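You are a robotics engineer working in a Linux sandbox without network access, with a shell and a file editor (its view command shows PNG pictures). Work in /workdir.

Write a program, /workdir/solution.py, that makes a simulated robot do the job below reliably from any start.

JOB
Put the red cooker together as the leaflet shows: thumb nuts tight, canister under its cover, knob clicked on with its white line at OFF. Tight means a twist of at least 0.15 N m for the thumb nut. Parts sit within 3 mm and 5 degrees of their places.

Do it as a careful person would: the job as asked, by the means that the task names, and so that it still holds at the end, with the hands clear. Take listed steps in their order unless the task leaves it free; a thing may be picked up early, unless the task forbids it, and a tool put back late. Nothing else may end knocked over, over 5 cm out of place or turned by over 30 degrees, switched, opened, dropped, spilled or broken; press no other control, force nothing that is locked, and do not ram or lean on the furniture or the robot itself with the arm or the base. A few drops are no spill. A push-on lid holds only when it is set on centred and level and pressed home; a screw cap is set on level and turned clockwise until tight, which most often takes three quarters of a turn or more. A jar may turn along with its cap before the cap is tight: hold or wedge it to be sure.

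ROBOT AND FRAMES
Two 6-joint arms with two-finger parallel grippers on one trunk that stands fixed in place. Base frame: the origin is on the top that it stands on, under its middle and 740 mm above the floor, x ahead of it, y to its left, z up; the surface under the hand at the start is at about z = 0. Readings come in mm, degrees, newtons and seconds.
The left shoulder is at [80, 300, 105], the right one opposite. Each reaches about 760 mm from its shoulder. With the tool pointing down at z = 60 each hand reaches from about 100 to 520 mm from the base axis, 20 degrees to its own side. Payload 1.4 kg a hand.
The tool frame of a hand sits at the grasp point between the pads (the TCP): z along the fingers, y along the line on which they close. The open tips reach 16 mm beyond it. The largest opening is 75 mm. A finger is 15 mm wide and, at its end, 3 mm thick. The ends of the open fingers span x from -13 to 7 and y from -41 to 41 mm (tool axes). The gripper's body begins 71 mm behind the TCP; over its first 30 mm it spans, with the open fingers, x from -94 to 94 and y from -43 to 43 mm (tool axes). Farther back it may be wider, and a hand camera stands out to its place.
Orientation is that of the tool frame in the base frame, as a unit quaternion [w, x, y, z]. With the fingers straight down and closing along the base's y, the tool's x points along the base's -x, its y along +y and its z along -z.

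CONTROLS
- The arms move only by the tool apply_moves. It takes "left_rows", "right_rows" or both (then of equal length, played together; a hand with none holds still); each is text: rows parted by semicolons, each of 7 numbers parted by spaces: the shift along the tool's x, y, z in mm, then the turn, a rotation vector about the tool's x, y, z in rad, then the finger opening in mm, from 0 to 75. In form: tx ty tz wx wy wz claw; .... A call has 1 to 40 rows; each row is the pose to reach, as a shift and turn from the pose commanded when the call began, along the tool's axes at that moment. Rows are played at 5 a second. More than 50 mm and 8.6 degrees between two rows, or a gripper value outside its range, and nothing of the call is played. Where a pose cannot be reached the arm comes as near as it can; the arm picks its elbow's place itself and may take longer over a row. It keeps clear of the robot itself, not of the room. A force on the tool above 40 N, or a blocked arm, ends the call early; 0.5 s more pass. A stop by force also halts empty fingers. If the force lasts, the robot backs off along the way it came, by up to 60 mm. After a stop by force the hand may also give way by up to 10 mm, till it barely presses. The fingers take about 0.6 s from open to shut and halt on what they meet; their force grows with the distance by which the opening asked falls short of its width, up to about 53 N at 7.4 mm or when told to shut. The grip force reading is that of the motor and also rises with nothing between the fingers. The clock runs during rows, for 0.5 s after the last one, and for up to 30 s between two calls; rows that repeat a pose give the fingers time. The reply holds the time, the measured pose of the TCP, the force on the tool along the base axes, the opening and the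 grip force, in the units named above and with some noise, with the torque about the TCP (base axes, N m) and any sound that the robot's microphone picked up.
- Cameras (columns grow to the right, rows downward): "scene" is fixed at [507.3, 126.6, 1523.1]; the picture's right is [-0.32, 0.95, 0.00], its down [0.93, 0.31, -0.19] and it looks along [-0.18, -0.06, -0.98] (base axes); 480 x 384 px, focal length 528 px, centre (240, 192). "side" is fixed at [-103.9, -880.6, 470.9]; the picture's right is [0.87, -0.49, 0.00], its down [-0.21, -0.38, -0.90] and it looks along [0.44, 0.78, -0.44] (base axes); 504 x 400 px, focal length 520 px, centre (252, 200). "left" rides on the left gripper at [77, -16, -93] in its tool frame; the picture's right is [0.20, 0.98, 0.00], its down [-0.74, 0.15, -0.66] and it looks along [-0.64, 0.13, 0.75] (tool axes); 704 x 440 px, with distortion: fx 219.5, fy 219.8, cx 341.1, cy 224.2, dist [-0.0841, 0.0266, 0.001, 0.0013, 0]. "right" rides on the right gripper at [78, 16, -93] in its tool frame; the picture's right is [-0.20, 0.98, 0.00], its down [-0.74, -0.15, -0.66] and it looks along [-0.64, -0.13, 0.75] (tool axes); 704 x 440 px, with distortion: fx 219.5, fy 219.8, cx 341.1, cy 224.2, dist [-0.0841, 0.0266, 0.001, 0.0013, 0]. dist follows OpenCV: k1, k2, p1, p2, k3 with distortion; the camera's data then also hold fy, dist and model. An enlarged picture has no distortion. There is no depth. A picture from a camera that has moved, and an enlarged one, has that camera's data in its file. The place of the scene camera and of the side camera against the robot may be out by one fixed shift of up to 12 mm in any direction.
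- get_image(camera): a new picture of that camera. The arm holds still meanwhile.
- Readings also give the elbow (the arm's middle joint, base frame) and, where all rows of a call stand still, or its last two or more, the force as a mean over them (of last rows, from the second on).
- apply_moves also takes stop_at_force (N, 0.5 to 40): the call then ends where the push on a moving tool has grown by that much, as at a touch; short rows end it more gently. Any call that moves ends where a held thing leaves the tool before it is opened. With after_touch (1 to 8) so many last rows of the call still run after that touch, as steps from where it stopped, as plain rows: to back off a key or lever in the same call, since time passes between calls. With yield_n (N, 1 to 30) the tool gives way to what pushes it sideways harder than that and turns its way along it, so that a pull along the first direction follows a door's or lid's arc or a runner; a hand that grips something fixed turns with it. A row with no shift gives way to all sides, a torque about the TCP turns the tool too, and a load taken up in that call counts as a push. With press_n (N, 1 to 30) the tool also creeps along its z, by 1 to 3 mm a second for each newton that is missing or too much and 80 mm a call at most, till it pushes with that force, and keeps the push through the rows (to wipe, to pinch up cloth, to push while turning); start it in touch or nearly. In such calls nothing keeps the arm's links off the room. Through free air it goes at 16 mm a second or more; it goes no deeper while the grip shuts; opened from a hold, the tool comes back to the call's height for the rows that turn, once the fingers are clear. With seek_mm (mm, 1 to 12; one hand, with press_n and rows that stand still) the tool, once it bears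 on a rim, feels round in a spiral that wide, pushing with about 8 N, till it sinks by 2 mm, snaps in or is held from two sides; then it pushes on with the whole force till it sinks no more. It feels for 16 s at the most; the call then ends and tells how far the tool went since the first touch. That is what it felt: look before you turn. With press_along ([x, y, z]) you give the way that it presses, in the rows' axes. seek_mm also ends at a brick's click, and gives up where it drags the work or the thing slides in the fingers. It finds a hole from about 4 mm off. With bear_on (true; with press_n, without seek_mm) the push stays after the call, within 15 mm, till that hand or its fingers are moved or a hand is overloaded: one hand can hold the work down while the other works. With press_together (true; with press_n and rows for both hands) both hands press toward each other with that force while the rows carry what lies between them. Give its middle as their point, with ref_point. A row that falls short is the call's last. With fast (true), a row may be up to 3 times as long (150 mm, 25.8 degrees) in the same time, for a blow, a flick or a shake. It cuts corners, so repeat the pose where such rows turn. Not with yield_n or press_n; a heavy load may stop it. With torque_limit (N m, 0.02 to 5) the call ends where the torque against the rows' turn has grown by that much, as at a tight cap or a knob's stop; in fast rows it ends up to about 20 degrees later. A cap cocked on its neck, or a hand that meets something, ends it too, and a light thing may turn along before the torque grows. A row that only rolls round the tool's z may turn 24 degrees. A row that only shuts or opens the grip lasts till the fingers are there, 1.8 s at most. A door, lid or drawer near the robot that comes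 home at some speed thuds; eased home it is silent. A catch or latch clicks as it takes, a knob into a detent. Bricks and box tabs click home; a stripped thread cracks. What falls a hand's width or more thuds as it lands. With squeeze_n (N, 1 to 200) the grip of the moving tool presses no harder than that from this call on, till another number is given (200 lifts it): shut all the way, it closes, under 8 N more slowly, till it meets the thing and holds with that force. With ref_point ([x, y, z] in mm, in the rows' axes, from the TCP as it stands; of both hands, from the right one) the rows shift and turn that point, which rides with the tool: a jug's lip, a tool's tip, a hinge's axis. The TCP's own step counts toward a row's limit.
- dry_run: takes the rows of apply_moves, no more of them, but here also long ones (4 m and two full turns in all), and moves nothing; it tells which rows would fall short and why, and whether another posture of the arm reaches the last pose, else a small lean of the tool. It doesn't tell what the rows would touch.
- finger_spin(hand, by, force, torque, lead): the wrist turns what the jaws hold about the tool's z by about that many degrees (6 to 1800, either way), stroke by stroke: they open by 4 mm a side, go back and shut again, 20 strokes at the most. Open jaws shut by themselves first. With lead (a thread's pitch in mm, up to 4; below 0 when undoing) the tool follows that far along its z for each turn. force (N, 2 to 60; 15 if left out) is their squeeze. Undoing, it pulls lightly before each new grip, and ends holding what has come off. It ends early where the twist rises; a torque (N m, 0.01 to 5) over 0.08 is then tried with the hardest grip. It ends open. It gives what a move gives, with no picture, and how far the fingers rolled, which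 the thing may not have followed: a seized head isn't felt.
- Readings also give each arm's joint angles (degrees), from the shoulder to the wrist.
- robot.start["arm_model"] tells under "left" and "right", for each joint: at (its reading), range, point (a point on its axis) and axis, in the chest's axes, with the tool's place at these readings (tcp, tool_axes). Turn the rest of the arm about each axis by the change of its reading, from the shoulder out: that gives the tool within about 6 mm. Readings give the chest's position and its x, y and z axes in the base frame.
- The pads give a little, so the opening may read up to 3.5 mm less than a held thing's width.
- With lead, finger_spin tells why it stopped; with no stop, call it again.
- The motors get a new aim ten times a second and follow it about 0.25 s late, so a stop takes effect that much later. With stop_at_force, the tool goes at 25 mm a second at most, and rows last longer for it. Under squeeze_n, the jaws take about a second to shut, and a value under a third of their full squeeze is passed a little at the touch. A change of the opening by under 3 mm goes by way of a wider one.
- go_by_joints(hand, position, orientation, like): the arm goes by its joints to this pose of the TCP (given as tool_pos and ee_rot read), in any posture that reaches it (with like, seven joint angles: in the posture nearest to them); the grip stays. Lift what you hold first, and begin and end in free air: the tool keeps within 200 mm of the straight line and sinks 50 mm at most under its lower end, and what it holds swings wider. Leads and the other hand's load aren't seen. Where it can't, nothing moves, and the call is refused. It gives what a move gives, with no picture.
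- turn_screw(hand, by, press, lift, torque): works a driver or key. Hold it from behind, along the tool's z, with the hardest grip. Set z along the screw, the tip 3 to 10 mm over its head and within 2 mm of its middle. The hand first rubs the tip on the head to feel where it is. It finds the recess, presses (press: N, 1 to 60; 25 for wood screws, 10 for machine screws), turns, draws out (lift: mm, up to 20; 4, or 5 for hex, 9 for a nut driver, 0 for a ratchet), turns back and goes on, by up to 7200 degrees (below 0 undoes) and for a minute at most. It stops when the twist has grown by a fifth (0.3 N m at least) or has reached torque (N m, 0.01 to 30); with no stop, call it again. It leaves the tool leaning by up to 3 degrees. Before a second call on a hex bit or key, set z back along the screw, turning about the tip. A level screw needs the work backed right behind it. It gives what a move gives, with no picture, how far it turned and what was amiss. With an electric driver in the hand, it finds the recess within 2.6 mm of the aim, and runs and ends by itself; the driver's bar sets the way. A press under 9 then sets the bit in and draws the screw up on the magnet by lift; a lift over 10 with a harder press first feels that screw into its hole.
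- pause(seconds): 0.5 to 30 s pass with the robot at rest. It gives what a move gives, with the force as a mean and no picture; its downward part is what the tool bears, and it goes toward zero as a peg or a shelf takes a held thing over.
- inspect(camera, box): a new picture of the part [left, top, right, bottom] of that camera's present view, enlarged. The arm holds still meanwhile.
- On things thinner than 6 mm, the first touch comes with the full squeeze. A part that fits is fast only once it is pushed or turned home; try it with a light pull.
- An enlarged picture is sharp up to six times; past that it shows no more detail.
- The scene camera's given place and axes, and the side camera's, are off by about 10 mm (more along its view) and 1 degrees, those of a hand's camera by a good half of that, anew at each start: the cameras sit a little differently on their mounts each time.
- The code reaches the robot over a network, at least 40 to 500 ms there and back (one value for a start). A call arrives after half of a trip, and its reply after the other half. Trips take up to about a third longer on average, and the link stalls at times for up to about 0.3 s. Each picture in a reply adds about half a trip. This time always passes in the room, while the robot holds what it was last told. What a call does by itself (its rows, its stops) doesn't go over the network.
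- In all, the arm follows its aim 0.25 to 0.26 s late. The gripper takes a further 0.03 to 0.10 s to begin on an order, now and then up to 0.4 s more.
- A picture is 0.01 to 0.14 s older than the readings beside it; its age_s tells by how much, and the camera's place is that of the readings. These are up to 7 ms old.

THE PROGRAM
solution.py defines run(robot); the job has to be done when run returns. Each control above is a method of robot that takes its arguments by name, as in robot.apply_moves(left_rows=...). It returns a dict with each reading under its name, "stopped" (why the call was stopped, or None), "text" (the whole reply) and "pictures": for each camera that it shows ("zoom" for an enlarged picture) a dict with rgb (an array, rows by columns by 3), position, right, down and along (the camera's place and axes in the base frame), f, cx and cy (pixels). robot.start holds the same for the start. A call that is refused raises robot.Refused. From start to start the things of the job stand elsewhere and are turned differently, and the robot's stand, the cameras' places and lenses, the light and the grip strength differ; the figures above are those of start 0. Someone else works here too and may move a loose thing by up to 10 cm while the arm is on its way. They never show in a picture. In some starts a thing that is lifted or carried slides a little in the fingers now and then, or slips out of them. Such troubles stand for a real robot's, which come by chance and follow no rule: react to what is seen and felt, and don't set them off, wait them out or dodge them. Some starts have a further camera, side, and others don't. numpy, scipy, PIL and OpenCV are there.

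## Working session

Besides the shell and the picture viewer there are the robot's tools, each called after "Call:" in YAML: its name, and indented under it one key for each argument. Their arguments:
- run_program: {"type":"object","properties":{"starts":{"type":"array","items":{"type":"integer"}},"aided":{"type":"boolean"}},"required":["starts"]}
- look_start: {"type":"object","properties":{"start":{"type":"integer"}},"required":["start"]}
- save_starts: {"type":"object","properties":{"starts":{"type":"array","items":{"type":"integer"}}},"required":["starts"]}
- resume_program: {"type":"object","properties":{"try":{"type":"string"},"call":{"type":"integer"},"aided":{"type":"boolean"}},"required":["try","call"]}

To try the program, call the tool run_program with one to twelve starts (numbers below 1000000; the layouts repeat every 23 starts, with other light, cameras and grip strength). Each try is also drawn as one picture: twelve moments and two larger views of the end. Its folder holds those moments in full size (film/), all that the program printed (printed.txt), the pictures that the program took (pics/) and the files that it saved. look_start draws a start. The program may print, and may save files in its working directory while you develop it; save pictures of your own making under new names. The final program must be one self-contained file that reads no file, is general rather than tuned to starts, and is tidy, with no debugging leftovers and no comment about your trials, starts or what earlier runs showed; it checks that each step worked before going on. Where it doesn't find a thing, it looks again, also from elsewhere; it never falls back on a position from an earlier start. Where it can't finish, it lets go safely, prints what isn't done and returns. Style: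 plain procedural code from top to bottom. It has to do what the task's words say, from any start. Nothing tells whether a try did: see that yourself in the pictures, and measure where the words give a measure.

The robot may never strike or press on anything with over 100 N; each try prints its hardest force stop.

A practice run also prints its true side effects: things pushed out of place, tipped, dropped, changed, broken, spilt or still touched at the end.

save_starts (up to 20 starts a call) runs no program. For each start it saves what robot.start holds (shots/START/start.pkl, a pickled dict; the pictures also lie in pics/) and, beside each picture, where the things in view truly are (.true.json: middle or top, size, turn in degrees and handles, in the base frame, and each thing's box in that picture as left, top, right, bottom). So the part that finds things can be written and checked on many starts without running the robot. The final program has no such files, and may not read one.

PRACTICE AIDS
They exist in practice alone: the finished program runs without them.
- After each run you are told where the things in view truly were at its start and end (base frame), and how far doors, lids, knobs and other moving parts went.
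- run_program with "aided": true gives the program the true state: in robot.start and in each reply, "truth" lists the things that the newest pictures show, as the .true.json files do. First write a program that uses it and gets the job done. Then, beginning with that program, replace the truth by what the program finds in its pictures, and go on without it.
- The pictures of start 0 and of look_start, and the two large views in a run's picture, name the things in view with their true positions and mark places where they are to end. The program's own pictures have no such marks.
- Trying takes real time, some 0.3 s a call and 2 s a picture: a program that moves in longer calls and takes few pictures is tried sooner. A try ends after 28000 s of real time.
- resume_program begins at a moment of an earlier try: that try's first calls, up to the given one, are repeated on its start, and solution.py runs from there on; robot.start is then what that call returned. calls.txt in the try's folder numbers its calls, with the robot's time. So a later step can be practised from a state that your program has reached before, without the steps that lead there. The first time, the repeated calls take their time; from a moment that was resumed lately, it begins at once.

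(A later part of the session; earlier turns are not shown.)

```bash
cd /workdir && cat src/g_look.py src/h_survey.py
```

```text
# ---------------------------------------------------------------- looking

def eye_of(arm):
    """The true pose of a hand's camera or, with no arm, of the scene camera."""
    return tool(arm) @ arm.mount if arm else cell.scene


def eye_for(view):
    """Where a picture was taken from, by what is known now."""
    return pose_at(view.arm, view.read) @ view.arm.mount if view.arm else cell.scene


def picture_of(arm, box):
    """An enlarged picture, with the camera's true pose and with the pieces of the robot that screen its view."""
    reply = cell.robot.inspect(camera=arm.name if arm else 'scene', box=[int(v) for v in box])
    view = make_view(reply['pictures']['zoom'])
    if arm:
        arm.read = view.read = joints_for(arm.side, view.T @ inv(arm.given_mount))
        view.screens = hulls_at(finger_hulls(finger_gap(arm)), inv(arm.mount))
    else:
        limbs = [balls for a in cell.arms for balls in body_at(a, a.read, hand_balls(a.side, a.gap))]
        view.screens = hulls_at(merge(*map(wrapped, limbs)), inv(cell.scene))
    view.arm, view.T = arm, eye_of(arm)
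    return view


def snap(arm, points, border=0.0):
    """A picture that takes in the points and a border of so many mm round them. A stretched arm first comes to rest."""
    if arm and arm.swaying:
        ask('pause', seconds=2)
        arm.swaying = False
    lens = cell.lenses[arm.name if arm else 'scene']
    size = np.array(lens['rgb'].shape[1::-1])
    seen = carry(inv(eye_of(arm)), points)
    rays = np.concatenate([(seen[:, :2] + b) / np.maximum(seen[:, 2:], 20) for b in (border, -border)])
    rays = np.clip(rays, [-1.7, -1.1], [1.7, 0.55 if arm else 1.1])
    k1, k2 = lens.get('dist', np.zeros(2))[:2]
    square = (rays ** 2).sum(1, keepdims=True)
    pixels = np.clip([lens['cx'], lens['cy']] + lens['f'] * rays * (1 + k1 * square + k2 * square ** 2), 0, size)
    half = size / 2 * max((np.ptp(pixels, axis=0) / size).max(), 0.2)
    middle = np.clip((pixels.min(0) + pixels.max(0)) / 2, half, size - half)
    return picture_of(arm, np.r_[middle - half, middle + half])


def whole_view(arm):
    return snap(arm, carry(eye_of(arm), [[-170, -110, 100], [170, 110, 100]]))


def blockers_in(view, things=()):
    hulls = list(view.screens)
    for thing in things:
        held = view.arm and view.arm.held is thing
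        hulls += hulls_at(thing.kind.shape, inv(view.arm.mount) @ view.arm.grip if held else inv(view.T) @ thing.T, 1.0)
    return hulls


def sight(view, m, guesses, reach, trust, behind=(), keep=5):
    """Fit a model within reach mm of any of the guesses. Gives its best pose, how well that matches, and how firmly."""
    blockers = blockers_in(view, behind)
    guesses = [inv(view.T) @ T for T in guesses]
    pixels = min(reach * view.f / max(carry(guesses[0], m.points.mean(0))[2], 100), 130)
    starts = [(score, T, guess) for guess in guesses for score, T in slide(view, m, guess, pixels, blockers, 2)]
    starts = sorted(starts, key=lambda start: -start[0])[:keep] + [(0, guesses[0], guesses[0])]
    fits = []
    for _, T, guess in starts:
        T, firmness = refine(view, m, T, (14, 9, 5, 3, 2) if pixels > 20 else (7, 4, 3, 2), blockers, guess, trust)
        score, length = match(view, m, T, blockers)
        fits.append(Record(score=score, length=length, T=view.T @ T, seen=T, firmness=firmness))
    return max(fits, key=lambda fit: fit.score)


def showing(kind, T):
    """A part's model at rest. An upright prong has its foot hidden in a socket."""
    return portion(kind.shape, lambda points: points[:, 2] > PRONG.entry) if on_edge(kind, T) else kind.shape


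def by_holes(view, T, behind=()):
    """The pan's pose, or that pose after a quarter turn if its two holes show there."""
    holes = portion(PAN.shape, lambda points: abs(points[:, :2]).min(1) > 50)
    holes = portion(holes, lambda points: abs(points[:, :2]).max(1) < 70)
    here, across = [sight(view, holes, [T @ D], 2, stiffness(1, 0.3), behind, keep=1).score for D in (EYE, ACROSS)]
    return T @ ACROSS if across > max(here + 0.1, 0.35) else T


def over_cooker(point):
    return cell.cooker and (abs(carry(inv(cell.cooker.T), point) - COOKER.middle)[:2] < [158, 120]).all()


def mounted():
    return [thing for thing in cell.things if thing.place is not None]


def loose(kind):
    return [thing for thing in cell.things if thing.kind is kind and thing.place is None]


def holder_of(kind, seat):
    return next((thing for thing in mounted() if thing.kind is kind and norm((thing.place - seat)[:3, 3]) < 20), None)


def assembly():
    return merge(COOKER.shape, *[moved(thing.kind.shape, thing.place) for thing in mounted()])


def set_cooker(T):
    cell.cooker.T = T
    for thing in mounted():
        thing.T = T @ thing.place


# ---------------------------------------------------------------- calibration

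def find_fingers(arm):
    """Work out where the camera sits on the hand from how it sees the fingers."""
    m = finger_edges(finger_gap(arm))
    view = snap(arm, carry(tool(arm), m.points), 12)
    view.screens = []
    guesses = [view.T @ shift(z=depth) @ inv(arm.mount) for depth in range(-18, 19, 3)]
    return sight(view, m, guesses, 14, stiffness(6, 0.4), keep=8)


def weigh(fit, mm, degrees):
    """The square root of a fit's information matrix, allowing for a further error of so many mm and degrees."""
    spread = np.linalg.inv(fit.firmness + stiffness(50, 10)) + np.linalg.inv(stiffness(mm, degrees))
    return np.linalg.cholesky(np.linalg.inv(spread)).T


def adjust(sightings):
    """Find the cooker's pose, the arms' errors and the cameras' poses that agree best with the sightings."""
    first = cell.cooker.T
    spread = np.r_[100, 100, 20, 12, 12, 20, [0.02] * 3, np.tile(np.repeat([0.8, 3, 4, 0.4, 0.004], 3), 2)]
    roots = [weigh(fit, 1, 0.3) if view.arm else weigh(fit, (2, 2, 6), (3, 3, 0.3)) for view, fit in sightings]

    def misses(x, weights):
        v = x * spread
        set_cooker(shift(*first[:2, 3] + v[:2]) @ turn(2, yaw_of(first) + v[2]))
        cell.scene = cell.given_scene @ from_twist(v[3:9])
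        for arm, own in zip(cell.arms, (v[9:24], v[24:])):
            arm.offsets, arm.mount = own[:6], from_twist(own[9:]) @ arm.seen_mount
            arm.drift = own[6:9] + (links(arm.side, READY)[-1] - links(arm.side, READY + arm.offsets)[-1])[:3, 3]
        return np.concatenate([x] + [weight * root @ to_twist(inv(eye_for(view) @ fit.seen) @ cell.cooker.T)
                                     for (view, fit), root, weight in zip(sightings, roots, weights)])

    x, even = np.zeros(len(spread)), np.ones(len(sightings))
    weights = even
    for _ in range(4):
        x = least_squares(misses, x, method='lm', ftol=1e-3, args=(weights,)).x
        weights = 1 / np.hypot(1, norm(misses(x, even)[len(x):].reshape(-1, 6)) / 4)


def lookouts(arm, points, count):
    """Postures, as unlike each other as can be, from which a hand's camera sees most of the points."""
    packed, hand, screen = obstacles(), bulk(arm), hulls_at(finger_hulls(75), inv(arm.mount))
    x, y = points.mean(0)[:2] - [60, 300 * arm.side]
    bearing = -arm.side * np.degrees(np.arctan2(y, x))
    found = []
    for q in cell.random.uniform([bearing - 25, -25, 35, 45, 70, -100], [bearing + 25, 55, 115, 83, 110, 100], (4000, 6)):
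        T = pose_at(arm, q)
        if 150 < T[2, 3] < 260 and T[2, 2] < -0.6:
            seen = carry(inv(T @ arm.mount), points)
            inside = (abs(seen[:, 0]) < 1.2 * seen[:, 2]) & (abs(seen[:, 1] + 0.25 * seen[:, 2]) < 0.7 * seen[:, 2])
            share = np.mean(inside & ~hidden(screen, seen, np.zeros(3)))
            if share > 0.3 and leeway(q).min() > 3 and min(np.subtract(room(arm, q, hand, packed), [50, 20])) > 0:
                found.append((share - norm(seen).mean() / 1500, q))
    found = np.array([q for _, q in sorted(found, key=lambda f: -f[0])[:8 * count]])
    chosen = list(found[:1])
    while 0 < len(chosen) < min(count, len(found)):
        chosen.append(found[norm((found[:, None] - chosen) * [1, 1, 1, 1, 2, 0.4]).min(1).argmax()])
    return chosen


def calibrate_mount(arm):
    """Look at the fingers against several backgrounds until two views agree."""
    fits = []
    for q in lookouts(arm, carry(cell.cooker.T, COOKER.shape.points[::10]), 5):
        travel(arm, q, 40)
        fits.append(find_fingers(arm))
        best = max(fits, key=lambda fit: fit.score)
        if sum(norm(fit.seen[:3, 3] - best.seen[:3, 3]) < 1.2 for fit in fits) > 1:
            break
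    arm.mount = arm.seen_mount = inv(best.seen)


def calibrate(arm, sightings):
    """Learn the arm's errors from views of the cooker, searching less widely as the views come to agree."""
    calibrate_mount(arm)
    views = []
    for q in lookouts(arm, carry(cell.cooker.T, COOKER.shape.points[::10]), 7):
        travel(arm, q, 40)
        ask('pause', seconds=0.5)
        views.append(snap(arm, carry(cell.cooker.T, COOKER.corners), 30))
    fits, doubt, centre = [Record(score=0.0)] * len(views), 1.0, shift(*COOKER.middle)
    for _ in range(7):
        for k, view in enumerate(views):
            view.T = eye_for(view)
            swings = cell.random.normal(0, doubt, (int(50 * doubt), 6)) * [15, 15, 12, 0.05, 0.05, 0.05]
            guesses = [cell.cooker.T @ centre @ from_twist(v) @ inv(centre) for v in (np.zeros(6), *swings)]
            fit = sight(view, COOKER.shape, guesses, 45 * doubt, stiffness(30, 6))
            fit = sight(view, COOKER.shape, [fit.T], 4, stiffness(10, 2), keep=1)
            fits[k], view.slopes = max(fits[k], fit, key=lambda f: f.score), {}
        least = max(0.42, (0.75 + 0.15 * doubt) * sorted(fit.score for fit in fits)[-2])
        good = [(view, fit) for view, fit in zip(views, fits) if fit.score > least]
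        adjust(sightings + good)
        doubt *= 0.35 if len(good) > 1 else 1
        if doubt < 0.1:
            return sightings + good
    raise Setback(f'the {arm.name} hand camera does not make out the cooker')


# ---------------------------------------------------------------- finding the parts

PITCH = 3.0
PLAN = np.stack(np.meshgrid(np.arange(10, 760, PITCH), np.arange(-750, 900, PITCH), 12, indexing='ij'), -1)[:, :, 0]
PARTS = [PAN, COVER, CANISTER, RING, NUT, CAP, PRONG, KNOB, BASE]
SCOUTING = [np.array([bearing, *bend, 90, roll]) for bend, roll in
            (((-25, 95, 82), 0.0), ((15, 45, 82), 0.0), ((-5, 95, 82), 110.0), ((-5, 95, 82), -110.0))
            for bearing in (-60, 0, 60)]


def plan_index(points):
    index = ((points[:, :2] - PLAN[0, 0, :2]) / PITCH).round().astype(int)
    return tuple(np.clip(index, 0, np.array(PLAN.shape[:2]) - 1).T)


def blurred(layer, mm):
    return cv2.GaussianBlur(layer.astype(np.float32), (0, 0), mm / PITCH)


def table_colour(rgb):
    grey = rgb[np.ptp(rgb, axis=-1) < 0.25 * rgb.max(-1)]
    return np.percentile(grey, 60, axis=0) + 1 if len(grey) else np.full(3, 170.0)


def plan_view(view):
    """The picture laid onto the table's plan, in shares of the table's colour, and where the plan is in plain sight."""
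    seen = carry(inv(view.T), PLAN)
    pixels = project(view, seen)
    rgb = cv2.remap(view.rgb, pixels.astype(np.float32), None, cv2.INTER_LINEAR, borderMode=cv2.BORDER_REPLICATE)
    shown = (pixels > 0).all(-1) & (pixels < view.size).all(-1) & (norm(seen) < 2 * view.T[2, 3])
    shown[shown] = ~hidden(view.screens, seen[shown], np.zeros(3))
    if cell.cooker:
        shown &= abs(PLAN[..., 1] - cell.middle) < 620
        shown[shown] = ~hidden(merge(leaflet(), footings()).hulls, PLAN[shown] - [0, 0, 8], view.T[:3, 3])
    return rgb / table_colour(rgb[shown]), shown


def painted(rgb, paint):
    """How surely each pixel has this paint, from 0 to 1."""
    r, g, b = np.moveaxis(rgb + 0.02, -1, 0)
    brightest, darkest = np.max([r, g, b], 0), np.min([r, g, b], 0)
    grey = darkest / brightest - 0.7
    excess = {'red': np.minimum(r - g, 2 * (r - 2 * g + b)) / r - 0.08,
              'brass': np.minimum(g - b, 2 * (2 * g - r - b)) / g - 0.1,
              'blue': (b - r) / b - 0.18,
              'black': np.minimum(0.85 - brightest, 2 * grey) * 0.6,
              'steel': np.minimum(brightest - 0.5, grey)}[paint]
    return np.clip(excess / 0.15, 0, 1).astype(np.float32)


def clues(rgb, shown, kind):
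    """Points of the plan where a patch has a part's paint and size, the likeliest first."""
    layer = painted(rgb, kind.paint)
    if kind.paint == 'steel':
        light = rgb.mean(-1)
        layer = np.minimum(10 * abs(blurred(light, 2) - blurred(light, 5)), 1) * cv2.erode(layer, np.ones((3, 3)))
    if kind.radius < 50:
        stripes = [cv2.morphologyEx(cv2.dilate(layer, np.ones(thick)), cv2.MORPH_OPEN, np.ones(long))
                   for thick, long in (((1, 3), (35, 1)), ((3, 1), (1, 35)))]
        patches = cv2.morphologyEx(layer, cv2.MORPH_OPEN, cv2.getStructuringElement(cv2.MORPH_ELLIPSE, (27, 27)))
        layer = np.maximum(layer - np.maximum(patches, 0.8 * np.max(stripes, 0)), 0)
    heat = blurred(layer * shown, (0.28 if kind is PRONG else 0.45) * kind.radius)
    peaks = (heat >= cv2.dilate(heat, np.ones((9, 9)))) & (heat > 0.06)
    return PLAN[peaks][np.argsort(-heat[peaks])]


def paint_share(view, kind, T):
    outline = cv2.convexHull(project(view, carry(inv(view.T) @ T, kind.corners)).astype(np.int32))
    inside = cv2.fillConvexPoly(np.zeros(view.rgb.shape[:2], np.uint8), outline, 1) > 0
    return painted(view.rgb[inside] / table_colour(view.rgb[~inside]), kind.paint).sum() / max(inside.sum(), 1)


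def identify(arm, kind, clue):
    """Fit a part in each way it can lie to an enlarged picture of the clue. Gives score and pose of the best proven."""
    eye = eye_of(arm)[:3, 3]

    def on_ray(point, z):
        return eye + (point - eye) * (z - eye[2]) / (point[2] - eye[2])

    ground = FLOOR if over_cooker(on_ray(clue, 75)) else 0 if kind is COOKER else BOARD / 2
    view = snap(arm, clue[None], 1.3 * kind.radius + 15)
    reach, found = 0.3 * kind.radius + 9, []
    for rest in kind.rests:
        m = moved(showing(kind, rest), rest)
        start = shift(*on_ray(clue, ground + m.points[:, 2].mean())[:2], ground)
        yaws = np.arange(0, kind.period if tilt_of(rest) < 1 else 360, 15 if kind.radius < 35 else 7.5)
        lean = 8 if kind.radius < 35 else 1.5
        fit = sight(view, m, [start @ turn(2, a) for a in yaws], reach, stiffness((reach, reach, reach / 3), (lean, lean, 10)), keep=6)
        T = shift(*on_ray(fit.T[:3, 3], np.clip(fit.T[2, 3], ground - 4, ground + 8))) @ turn(2, yaw_of(fit.T)) @ rest
        if kind is PAN:
            T = T @ inv(fit.T) @ by_holes(view, fit.T)
        screened = hidden(view.screens, carry(inv(view.T) @ T, kind.shape.points), np.zeros(3)).mean()
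        if screened < 0.5 and paint_share(view, kind, T) > 0.25:
            score = fit.score - 0.05 * (tilt_of(rest) > 1) - 0.12 * (screened > 0.25 and kind.radius < 50)
            found.append(((score - kind.proof) * fit.length, score, T))
    return max(found, key=lambda f: f[0], default=(0.0, 0.0, EYE))[1:]


def missing(kind):
    return kind.count - sum(thing.kind is kind for thing in cell.things)


def search(arm, kinds, on_cooker=False):
    """Look over all that a camera shows for the things that are missing, and note where the table is bare."""
    view = whole_view(arm)
    rgb, shown = plan_view(view)
    light = blurred(rgb.mean(-1), 4)
    cell.bare |= shown & (np.hypot(*np.gradient(light)) < 0.02) & (painted(rgb, 'steel') > 0.5) & (light > 0.65)

    def strike_off(thing):
        outline = wrapped(placed_balls(thing.T, np.c_[thing.kind.corners, np.full(len(thing.kind.corners), 5)]))
        shown[shown] = ~hidden(outline.hulls, PLAN[shown] - [0, 0, 6], view.T[:3, 3])

    for thing in cell.things:
        if not (on_cooker and (thing.kind is COOKER or thing.kind is PAN and thing.place is not None)):
            strike_off(thing)
    for kind in filter(missing, kinds):
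        for clue in clues(rgb, shown, kind)[:3 if kind.radius > 50 else 7 + missing(kind)]:
            doubted = not arm and any(t.kind is kind and norm((middle_of(t) - clue)[:2]) < 15 for t in cell.doubted)
            if missing(kind) and shown[plan_index(clue[None])][0] and not doubted:
                score, T = identify(arm, kind, clue)
                if score > kind.proof and all(norm(middle_of(t) - carry(T, kind.middle)) > 20 for t in cell.things):
                    cell.things.append(make_thing(kind, T))
                    strike_off(cell.things[-1])


def find_cooker():
    cell.things, cell.cooker = [], None
    for bearing in 0, 40, -20:
        for arm in cell.arms:
            park(arm, [bearing])
        search(None, [COOKER])
        if cell.things:
            cell.cooker, cell.middle = cell.things[0], middle_of(cell.things[0])[1]
            cell.foot = np.clip(carry(cell.cooker.T, COOKER.corners)[:, 0].max() + 15, 500, 530)
            return
    raise Setback('the cooker is not to be seen')


def find_leaflet():
    corners = np.array([(0, -210, 1), (193, -210, 265), (193, 210, 265), (0, 210, 1)])
    card = merge(*[line(a, b, 6) for a, b in zip(corners, np.roll(corners, 1, 0))])
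    fit = sight(whole_view(None), card, [shift(530, cell.middle)], 70, stiffness((50, 50, 1), 0.2))
    if fit.score > 0.35:
        cell.middle = fit.T[1, 3]


def follow_cooker():
    """See with the scene camera whether the cooker has been moved."""
    view, m = snap(None, carry(cell.cooker.T, COOKER.corners), 60), assembly()
    trust = stiffness((100, 100, 1), (0.5, 0.5, 10))
    still = sight(view, m, [cell.cooker.T], 3, trust, keep=1)
    gone = sight(view, m, [cell.cooker.T @ turn(2, a) for a in range(-20, 21, 2)], 110, trust)
    fit = gone if gone.score > still.score + 0.03 else still
    if fit.score > 0.35 and norm((carry(fit.T, COOKER.corners) - carry(cell.cooker.T, COOKER.corners))[:, :2]).max() > 5:
        set_cooker(fit.T)


def in_shade(arm, q, points):
    """Which points an arm in this posture hides from the scene camera, or nearly."""
    limbs = merge(*map(wrapped, body_at(arm, q, arm.open_hand)))
    return hidden(hulls_at(limbs, EYE, 15), points, cell.scene[:3, 3])


def make_way(arm, points):
    """Move an arm so that it hides as few of the points as may be, without crossing the other."""
    hand, packed = bulk(arm), obstacles()

    def free(q):
        T = pose_at(arm, q)
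        return T[2, 3] > 170 and arm.side * (T - tool(other(arm)))[1, 3] > 150 and min(room(arm, q, hand, packed)) > 30

    postures = list(filter(free, cell.random.uniform([-85, -30, 25, 40, 90, 0], [80, 50, 100, 82, 90, 0], (200, 6))))
    if postures:
        travel(arm, min(postures, key=lambda q: in_shade(arm, q, points).sum()), 40)


def review(arm, thing):
    """Work out anew, with a hand's camera, how a loose thing lies. Forget it if it is not there."""
    score, T = identify(arm, thing.kind, middle_of(thing))
    thing.looks += 1
    if score > thing.kind.proof and thing.looks < 4:
        thing.T = T
    else:
        forget(thing)
        cell.doubted.append(thing)


def examine(thing):
    """Take the nearer hand's camera to a loose thing and review it."""
    arm = cell.arms[int(middle_of(thing)[1] < 0)]
    for q in cell.random.permutation(lookouts(arm, carry(thing.T, thing.kind.corners), 3))[:1]:
        park(other(arm))
        travel(arm, q, 40)
        review(arm, thing)


def survey(kinds, closely=True):
    """Find the missing parts of these kinds: with the scene camera while the arms make way, then with the hands'."""
    park_both()
    follow_cooker()
    search(None, kinds)
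    if mounted():
        search(None, kinds, on_cooker=True)
    unseen = PLAN[::6, ::6].reshape(-1, 3)
    for _ in range(3):
        if any(map(missing, kinds)):
            unseen = unseen[np.any([in_shade(arm, arm.read, unseen) for arm in cell.arms], 0)]
            for arm in cell.arms:
                make_way(arm, unseen)
            search(None, kinds)
    for postures in SCOUTING[:6], SCOUTING[6:]:
        for arm in cell.arms:
            for q in postures + cell.random.uniform(-1, 1, (6, 6)) * [15, 3, 3, 0, 5, 5]:
                if closely and not all(map(loose, kinds)) and min(room(arm, q, bulk(arm), obstacles(), alone=True)) > 20:
                    park(other(arm))
                    travel(arm, q, 40)
                    search(arm, kinds, on_cooker=True)
    cell.doubted = []
```

```bash
cd /workdir && cat src/i_plan.py; head -260 src/j_job.py
```

```text
# ---------------------------------------------------------------- choosing hands and grips

def wide_gap(kind, T, width):
    """How far the fingers open to get round a part at pose T."""
    return np.minimum(75.0, width + kind.play + (0 if over_cooker(T[:3, 3]) else 9))


def strain(arm, poses, rise):
    """How awkward each tool pose is, together with a straight rise from it. Infinite if out of reach."""
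    q = joints_at(arm, np.stack([poses, shift(z=rise) @ poses]))
    spare = leeway(q).min(0) - [0, 0, 6, 0, 0, 2]
    cost = (np.maximum(0, 1 - spare / [10, 10, 30, 10, 10, 20]) ** 2).sum(-1) * 3 + ((q[0, ..., 4] - 90) / 45) ** 2
    for failed in arm.failures:
        cost = cost + 3 * np.exp(-(((poses - failed)[..., :2, :] * [3, 3, 3, 0.03]) ** 2).sum((-1, -2)))
    return np.where((spare.min(-1) > 1.5) & (poses[..., 2, 2] < -0.3), cost + (poses[..., 2, 1] / 0.3) ** 2, np.inf)


def crowding(arm, T, gap, packed):
    """How tight a tool pose is for the arm. Infinite if it would touch anything."""
    hand = hand_balls(arm.side, gap)
    outer, own = room(arm, joints_at(arm, T), hand, packed, alone=True)
    if outer < -1.5 or own < 0:
        return np.inf
    body = clearance(placed_balls(T, hand[hand[:, 2] < -40]), packed)
    return max(0, 1 - outer / 3) + 2 * max(0, 1 - body / 14) + max(0, 1 - own / 12)


def grip_costs(arm, kind, T, grips, rise, gaps=None, packed=None, sweep=0):
    """For each grip, the cost of holding a part at pose T with it, and the best of the poses that look like T.

    With a sweep, the hand also has to be able to turn the part clockwise by so many of its periods.
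    """
    alike = T @ kind.spins
    poses = alike[:, None] @ grips
    costs = strain(arm, poses, rise)
    if packed is not None:
        for spin, grip in zip(*np.nonzero(np.isfinite(costs))):
            costs[spin, grip] += crowding(arm, poses[spin, grip], gaps[grip], packed)
    costs = np.max([np.roll(costs, k, 0) for k in range(sweep + 1)], 0)
    return costs.min(0), alike[costs.argmin(0)]


def lift_of(kind, T):
    """How far a part has to rise straight to come free."""
    return kind.entry + 10 if kind is PRONG or carry(T, kind.corners)[:, 2].max() > 70 else 12


def ground_under(kind, T):
    """The plane of the table or board on which a part lies."""
    return np.array([[0, 0, 1, 2 - min(carry(T, kind.corners)[:, 2].min(), BOARD)]])


def pick_costs(arm, thing, T, grips, widths):
    kind = thing.kind
    packed = obstacles([thing], hulls_at(kind.shape, T) * (kind is not RING) + [ground_under(kind, T)], max(-cell.berth, 0))
    return grip_costs(arm, kind, T, grips, lift_of(kind, T), wide_gap(kind, T, widths), packed)


def put_costs(arm, thing, T, seated, grips, widths, gone=()):
    """At a seat, the hand must not lean so far that its camera cannot look down on the work."""
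    kind = thing.kind
    costs, ends = grip_costs(arm, kind, T, grips, kind.entry + 9 if seated else 12, widths + kind.play,
                             obstacles([thing, *gone], [ground_under(kind, T)]), 3 if seated and kind is NUT else 0)
    return np.where(seated & (grips[:, 2, 0] < -0.6), np.inf, costs), ends


def tipping(kind, costs):
    """For each grip, the least cost of putting a part down with the hand leaning as for a nearby grip, and that grip."""
    tips = abs(LEANS[:, None] - LEANS)
    table = costs.reshape(-1, 1, len(LEANS)) + np.where(tips <= kind.tip, (tips / 12) ** 2, np.inf)
    return table.min(-1).ravel(), (table.argmin(-1) + len(LEANS) * np.arange(len(table))[:, None]).ravel()


def plan_carry(thing, start, end, seated):
    """The best arm and grip to take a thing from start to end in one go."""
    kind, plans = thing.kind, [Record(cost=np.inf)]
    for arm in cell.arms:
        picks, puts = [grip_costs(arm, kind, T, kind.grips, 0)[0] for T in (start, end)]
        to_pick = np.isfinite(picks + (puts if seated else tipping(kind, puts)[0]))
        to_put = to_pick if seated else np.isfinite(puts + tipping(kind, picks)[0])
        if to_pick.any():
            starts = np.array([start] * len(picks))
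            picks[to_pick], starts[to_pick] = pick_costs(arm, thing, start, kind.grips[to_pick], kind.widths[to_pick])
            puts[to_put] = put_costs(arm, thing, end, seated, kind.grips[to_put], kind.widths[to_put])[0]
            puts, leans = (puts, range(len(puts))) if seated else tipping(kind, puts)
            costs = picks + puts + kind.dislike
            k = costs.argmin()
            plans.append(Record(cost=costs[k], thing=thing, arm=arm, start=starts[k], end=end, seated=seated, seat=None,
                                grip=kind.grips[k], width=kind.widths[k], tipped=kind.grips[leans[k]] @ inv(kind.grips[k])))
    return min(plans, key=lambda plan: plan.cost)


def free_spots(thing, rest):
    """Poses at which a thing can lie in this way on the table or a board, where these were seen to be bare."""
    kind, spots = thing.kind, []
    packed = obstacles(without=[thing])
    reach = np.r_[np.ptp(carry(rest, kind.corners), axis=0)[:2] / 2 + 12, 0]
    patch = np.stack(np.meshgrid(*[np.linspace(-r, r, int(r / 4) + 1) for r in reach]), -1).reshape(-1, 3)
    for x in range(130, 521, 30):
        for y in middle_of(cell.cooker)[1] + np.arange(-510, 511, 30):
            for yaw in range(0, kind.period if tilt_of(rest) < 1 else 360, 45):
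                T = shift(x, y) @ turn(2, yaw)
                balls = np.c_[carry(shift(z=12) @ T, patch), np.full(len(patch), 10)]
                if cell.bare[plan_index(balls)].mean() > 0.97 + 0.02 * (cell.berth - BERTH) and clearance(balls, packed) > 0:
                    spots.append(shift(z=BOARD / 2) @ T @ rest)
    return spots


def plan_relay(thing, goal, rest):
    """The best way to lay a thing on a free spot from where either hand can take it on.

    From upright it goes on to the goal, and from its side to upright.
    """
    kind, grips, widths, upright = thing.kind, thing.kind.grips, thing.kind.widths, tilt_of(rest) < 1
    picks = np.array([pick_costs(arm, thing, thing.T, grips, widths)[0] for arm in cell.arms]) + kind.dislike
    if upright:
        onward = np.array([put_costs(arm, thing, goal, True, grips, widths)[0] for arm in cell.arms]) + kind.dislike
    else:
        onward = np.where(grips[:, 2, 2] < -0.45, 0, np.inf)
    best, spots, hopes = Record(cost=np.inf), free_spots(thing, rest), []
    for T in spots:
        there = np.array([grip_costs(arm, kind, T, grips, 15)[0] for arm in cell.arms])
        hopes.append((picks + [tipping(kind, c)[0] for c in there]).min() + (there + onward).min()
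                     + norm(T[:3, 3] - thing.T[:3, 3]) / 1000)
    for rank, k in enumerate(np.argsort(hopes)[:30]):
        if hopes[k] + 0.1 * rank + 0.3 >= best.cost:
            break
        plan = plan_carry(thing, thing.T, spots[k], False)
        if plan.cost < best.cost:
            plan.cost += (np.array([pick_costs(arm, thing, spots[k], grips, widths)[0] for arm in cell.arms]) + onward).min()
            best = min(best, plan, key=lambda p: p.cost)
    best.cost += 2 if upright else 12
    return best


def plan_prongs(seats):
    """The first move of the cheapest series that fills the sockets. A prong may go from socket to socket."""
    holders = [holder_of(PRONG, seat) for seat in seats] + loose(PRONG)
    poses = [thing.T if thing else cell.cooker.T @ seats[k] for k, thing in enumerate(holders)]
    things = [thing or make_thing(PRONG, T) for thing, T in zip(holders, poses)]
    picks = [[pick_costs(arm, thing, thing.T, PRONG.grips, PRONG.widths)[0] for arm in cell.arms] for thing in things]
    puts = [[put_costs(arm, thing, thing.T, True, PRONG.grips, PRONG.widths, loose(PRONG))[0] for arm in cell.arms]
            for thing in things[:4]]
    moves = (np.array(picks)[:, None] + puts + PRONG.dislike).min((2, 3)) + 2
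    queue, done = [(0.0, [bool(thing) for thing in holders], [])], set()
    best = (sum(queue[0][1][:4]), 0.0, [])
    while queue:
        cost, filled, series = heapq.heappop(queue)
        best = max(best, (sum(filled[:4]), -cost, series))
        if tuple(filled) not in done:
            done.add(tuple(filled))
            for a, b in np.argwhere(np.isfinite(moves)).tolist():
                in_the_way = [k for k in np.flatnonzero(filled) if norm(middle_of(things[k]) - middle_of(things[b])) < 50]
                if filled[a] and not filled[b] and set(in_the_way) <= {a}:
                    after = [(full and k != a) or k == b for k, full in enumerate(filled)]
                    heapq.heappush(queue, (cost + moves[a, b], after, series + [(a, b)]))
    if not best[2]:
        return Record(cost=np.inf)
    a, b = best[2][0]
    plan = plan_carry(holders[a], poses[a], poses[b], True)
    plan.seat = seats[b]
    return plan


def plan_step(kind, seats):
    """The next move that brings a loose part to an empty seat, or nearer to it. One that is already at a seat goes first."""
    pairs = [(thing, seat) for thing in loose(kind) for seat in seats if not holder_of(kind, seat)]
    begun = [(thing, seat) for thing, seat in pairs if (off_seat(kind, thing.T, seat) < [11, 30, 7]).all()]
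    plans = [plan_prongs(seats)] if kind is PRONG and not begun else []
    for thing, seat in [] if plans else begun or pairs:
        end = cell.cooker.T @ seat
        plans.append(plan_carry(thing, shift(z=max(0, (thing.T - end)[2, 3])) @ end if begun else thing.T, end, True))
        plans[-1].seat = seat
    for rest, worth in zip(kind.rests, (3, 20)):
        if not begun and min(plan.cost for plan in plans) > (20 if kind is PRONG else worth):
            plans.append(plan_relay(pairs[0][0], cell.cooker.T @ pairs[0][1], rest))
    return min(plans, key=lambda plan: plan.cost)


# ---------------------------------------------------------------- close looks

TILTS = [turn(2, a) @ turn(0, 16) @ turn(2, -a) for a in range(0, 360, 60)]


def level(T, kind):
    """The pose set upright about the part's middle."""
    return shift(*carry(T, kind.middle)) @ turn(2, yaw_of(T)) @ shift(*-kind.middle)


def unrolled(T):
    """A canister's pose, rolled about its axis until its z points up as far as it can."""
    return T @ turn(1, np.degrees(np.arctan2(T[2, 0], T[2, 2])))


def viewpoint(arm, kind, T, grip, height):
    """Joint angles from which to look at a part: over its grip, but aside where it would show edge-on."""
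    return hover(arm, T @ grip @ shift(y=-40 * arm.side * on_edge(kind, T) * abs(grip[1, 1])), height)


def likely_poses(kind, T):
    """Poses in which a part may lie that was roughly seen at pose T, and how far to trust them."""
    centre = shift(*kind.middle)
    may_lean = (kind.radius < 50 or over_cooker(T[:3, 3])) and not on_edge(kind, T)
    swings = [EYE] + [D for D in TILTS if may_lean] + [turn(2, a) for a in (-8, -3, 3, 8) if kind.period != ROUND]
    swings += [shift(x, y) for x in (-20, 0, 20) for y in (-20, -9, 9, 20) if kind.radius > 50]
    poses = [T @ centre @ D @ inv(centre) for D in swings] + [shift(z=h) @ T for h in (-20, -13, -6, 6, 13, 20)]
    poses += [pose @ centre @ turn(2, 180) @ inv(centre) for pose in poses if kind.period == 360]
    return poses, stiffness(20, 8 if may_lean else (2, 2, 8))


def look_at(arm, thing, widely=False):
    """Find a thing's pose with a hand's camera, close to where it is thought to be or else more widely."""
    kind = thing.kind
    if thing.place is not None or (widely and over_cooker(thing.T[:3, 3])):
        look_at_cooker(arm, shift(*carry(inv(cell.cooker.T), thing.T[:3, 3])), 10 if widely else 5, thing)
    if thing.place is not None:
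        return
    if widely:
        reach, (guesses, trust) = max(20, 0.35 * kind.radius), likely_poses(kind, thing.T)
    else:
        reach, guesses, trust = 7, [thing.T], stiffness(2, 1) if on_edge(kind, thing.T) else stiffness(5, 8)
    view = snap(arm, carry(thing.T, kind.corners), reach + 4)
    m, behind = showing(kind, thing.T), [t for t in (cell.cooker, *mounted()) if t is not thing]
    fit = sight(view, m, guesses, reach, trust, behind, keep=len(guesses) // 3 + 2)
    if kind is CANISTER:
        fit.T = unrolled(fit.T)
    if tilt_of(fit.T) < 25 and not on_edge(kind, thing.T):
        upright = sight(view, m, [level(fit.T, kind)], 2, stiffness(5, (0.7, 0.7, 5)), behind, keep=1)
        fit = upright if upright.score > fit.score - 0.05 else fit
    if fit.score > (0.38 if widely else 0.3):
        thing.T = by_holes(view, fit.T, behind) if kind is PAN and widely else fit.T
    elif widely:
        review(arm, thing)
        raise Setback(f'the {kind.name} does not lie as it seemed to')
    else:
        look_at(arm, thing, widely=True)


def holds(arm):
    return max(arm.width - 5, 1.2) < finger_gap(arm) < arm.width + 3


def look_in_hand(arm, also=np.zeros((0, 3))):
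    """Find how the held thing lies in the fingers. Gives the picture, which also takes in the further points.

    The farther it would have slid or swung, the more clearly the picture has to say so.
    """
    kind, pads, behind = arm.held.kind, tool(arm) @ shift(z=9.5), [cell.cooker, *mounted()]
    if not holds(arm):
        raise Setback(f'the {kind.name} is not in the fingers')
    was, pinched = tool(arm) @ arm.steady_grip, tool(arm) @ arm.first_grip
    view = snap(arm, np.r_[carry(was, kind.corners), also], 10)
    depth = 16 - carry(arm.first_grip, kind.corners)[:, 2].min()
    sunk = [shift(z=-drop) @ pinched for drop in np.arange(0, np.clip(depth - 1, 1, 21), 5)]
    swung = [pads @ turn(1, a) @ inv(pads) @ was for a in (0, -5, 5, -12, 12)]
    m = showing(kind, was) if over_cooker(was[:3, 3]) and arm.width > 50 else kind.shape
    kept = sight(view, m, [was], 1, stiffness(0.6, 0.5), behind, keep=0)

    def credit(fit):
        mm, degrees = norm(carry(fit.T, kind.middle) - carry(was, kind.middle)), angle_of(inv(was) @ fit.T)
        doubt = 0.04 + min(mm / 150, 0.08) + min(degrees / 40, 0.2)
        return fit.score if fit is kept else fit.score * min(fit.length / (0.9 * kept.length + 1), 1) - doubt

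    fit = max(kept, sight(view, m, [was] + sunk, 8, stiffness(3, 1.5), behind),
              sight(view, m, swung, 8, stiffness(3, 4), behind), key=credit)
    if fit.score < (0.15 if kind.paint == 'black' else 0.25):
        arm.grip = arm.steady_grip = arm.first_grip
        raise Setback(f'the {kind.name} does not lie in the fingers as it should')
    arm.grip = inv(tool(arm)) @ (was @ unrolled(inv(was) @ fit.T) if kind is CANISTER else fit.T)
    if fit is not kept or fit.score > arm.steady_score:
        arm.steady_grip, arm.steady_score = arm.grip, fit.score
    return view


def in_pan(points):
    return abs(points[..., :2]).max(-1) < 106


def look_at_cooker(arm, seat, reach, screen):
    """Find the cooker's pose as this arm has it in its present posture, past the thing that screens the seat."""
    m = assembly()
    broad = screen.kind is PAN or screen.kind is COVER
    if screen.kind.radius < 50:
        m = portion(m, lambda points: in_pan(points) == in_pan(seat[:3, 3]))
    view = snap(arm, carry(cell.cooker.T, m.points), 5)
    depth = 1.5 if broad else reach / 2
    guesses = [cell.cooker.T @ seat @ shift(z=h) for h in (0, -depth, depth)]
    fit = sight(view, moved(m, inv(seat)), guesses, reach, stiffness((reach, reach, depth), (0.5, 0.5, 1)), [screen])
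    if 0 < fit.score < 0.25:
        raise Setback('the cooker is not where it was')
    set_cooker(fit.T @ inv(seat))


def look_at_seat(arm, seat, reach):
    """Find the held thing and the cooker, and then, close up, the very feature that is to take the thing."""
    thing, kind = arm.held, arm.held.kind
    look_at_cooker(arm, seat, reach, thing)
    view = look_in_hand(arm, carry(cell.cooker.T @ seat, kind.corners))
    if kind.radius < 50:
        guide = next(t for t in (cell.cooker, *mounted()) if t.kind is kind.guide)
        m = moved(guide.kind.shape, inv(cell.cooker.T @ seat) @ guide.T)
        m = portion(m, lambda points: norm(points[:, :2]) < kind.radius)
        behind = [t for t in (thing, *mounted()) if t is not guide]
        near, far = [sight(view, m, [cell.cooker.T @ seat], mm, stiffness((mm, mm, 0.05), 0.02), behind, keep)
                     for mm, keep in ((1.2, 0), (4, 2))]
        set_cooker((far if guide.kind is PAN and far.score > near.score + 0.1 else near).T @ inv(seat))


def off_seat(kind, T, seat):
    """How far a part at pose T is from its seat: sideways, upward at its highest corner, and in degrees."""
    D = inv(cell.cooker.T @ seat) @ T
    twist = 0 if kind.period == ROUND else wrap(yaw_of(D), kind.period)
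    D = unrolled(D) if kind is CANISTER else D
    return np.array([norm((carry(D, kind.middle) - kind.middle)[:2]), (carry(D, kind.corners) - kind.corners)[:, 2].max(),
                     np.hypot(twist, tilt_of(D))])


def entered(kind, T, seat):
    """Whether a part at pose T has gone into its seat, or as far onto its peg as it goes freely.

    The canister has play along its bay and so has to be nearer.
    """
    limits = 2 if kind is CANISTER else 5, kind.proud + 1.1 if kind.proud else 0.55 * kind.entry, 6
    return (off_seat(kind, T, seat) < limits).all()


def sits(arm, thing, seat):
    """Whether a hand's camera shows the thing in its seat."""
    kind = thing.kind
    thing.T = cell.cooker.T @ seat
    look_at_cooker(arm, seat, 5, thing)
    thing.T = cell.cooker.T @ seat
    view = snap(arm, carry(thing.T, kind.corners), 12)
    m, behind = showing(kind, thing.T), [cell.cooker, *mounted()]
    home = sight(view, m, [thing.T], 1, stiffness(1, 0.5), behind, keep=0)
    astray = sight(view, m, [thing.T @ shift(z=h) for h in (0, kind.entry / 2, kind.entry)], 6, stiffness(5, 6), behind)
    fit = astray if astray.score * min(astray.length / (home.length + 1), 1) > home.score + 0.1 else home
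    thing.T = fit.T
    limits = [5.5 if kind is PAN or kind is PRONG else 3 + kind.radius / 100, min(0.6 * kind.entry, 2 + kind.radius / 20),
              4 if kind is KNOB else 8]
    return fit.score > 0.25 and (off_seat(kind, thing.T, seat) < limits).all()


# ---------------------------------------------------------------- picking up and putting down

def sink(arm, goal, step, push, steer=False):
    """Lower the tool onto a pose in steps, until it is there or bears on something and lags by push mm. Gives the height left."""
    height = left = tool(arm)[2, 3] - goal[2, 3]
    bears = False
    while left > 0.6 and left - height < (push if bears else 3 * push):
        height = height - 2 if left - height > 2 else max(height - step, min(height - 2, 0))
        miss = glide(arm, shift(z=height) @ goal, 4)
        stalls = left - height + miss[2] < 0.6 and (push_on(arm) > 4 or not steer)
        bears, left = stalls or push_on(arm) > 9, height - miss[2]
        if steer and miss[2] > -2:
            make_up(arm, miss * [0.7, 0.7, 0])
    return left


def rise(arm, height):
    """Go straight up, as far as the joints allow."""
    start = tool(arm)
    follow(arm, [above(arm, start, h) for h in np.linspace(0, height, int(height / 5) + 2)[1:]], 10)


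def grasp(plan):
    arm, thing, kind = plan.arm, plan.thing, plan.thing.kind
    depth = carry(thing.T, kind.corners)[:, 2].max() - carry(thing.T @ plan.grip, [0, 0, 16])[2]
    for again in False, True:
        was, near = thing.T, above(arm, thing.T @ plan.grip, min(depth, 20) + 8)
        if on_edge(kind, was) and not again:
            travel(arm, near)
        settle(arm, pose_at(arm, near))
        look_at(arm, thing)
        if angle_of(inv(was) @ thing.T) > 30:
            raise Setback(f'the {kind.name} lies otherwise than it seemed')
        if norm((thing.T - was)[:2, 3]) < 6:
            break
    if sink(arm, thing.T @ plan.grip, 8, 4, steer=True) > 5:
        raise Setback(f'the fingers do not get round the {kind.name}')
    arm.width = plan.width
    set_gap(arm, 0, squeeze_n=200)
    if not holds(arm):
        raise Setback(f'the fingers missed the {kind.name}')
    grip = inv(tool(arm)) @ thing.T
    pinch = grip @ plan.grip
    squared = shift(pinch[0, 3], 0, pinch[2, 3]) @ swing(pinch[:3, 1], EYE[1, :3]) @ shift(*-pinch[:3, 3]) @ grip
    arm.grip = arm.steady_grip = arm.first_grip = squared
    arm.held, arm.steady_score, thing.place, thing.looks = thing, 0.0, None, 0


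def lift(arm):
    rise(arm, lift_of(arm.held.kind, arm.held.T) + 15)
    look_in_hand(arm)


def best_spin(plan):
    """Which of the ways to set the held thing at the plan's end suits the hand best."""
    arm = plan.arm
    for grip in inv(arm.grip), plan.grip:
        cost, end = put_costs(arm, plan.thing, plan.end, plan.seated, (plan.tipped @ grip)[None], np.array([arm.width]))
        if cost[0] < np.inf:
            return inv(plan.end) @ end[0]
    raise Setback(f'there is no room to put the {plan.thing.kind.name} down')


def let_go(arm):
    thing = arm.held
    thing.T = tool(arm) @ arm.grip
    set_gap(arm, arm.width + thing.kind.play)
    arm.held = None


def set_down(plan, by_sight=True):
    arm = plan.arm
    end = plan.end @ best_spin(plan) @ plan.tipped
    travel(arm, hover(arm, end @ inv(arm.grip), 34))
    if by_sight:
        look_in_hand(arm)
    goal = end @ inv(arm.grip)
    settle(arm, shift(z=16) @ goal)
    sink(arm, shift(z=-12) @ goal, 4, 3.5)
    let_go(arm)
    rise(arm, 40)


# ---------------------------------------------------------------- fitting a part

TIGHT = 0.24
NUDGES = np.array([(0, 0), (0, 0), (0, -1), (0, 1), (0, 0), (-1, 0), (1, 0), (0, -2), (0, 2),
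                   (-1, 1), (1, -1), (-1, -1), (1, 1), (-2, 0), (2, 0)])


def engage(arm, seat):
    """Lower the held thing into its seat. Where it stays on the rim, lift it and try again, allowing for how it missed.

    Further tries are nudged aside, first along the camera's view, where it measures worst. The canister goes down
```

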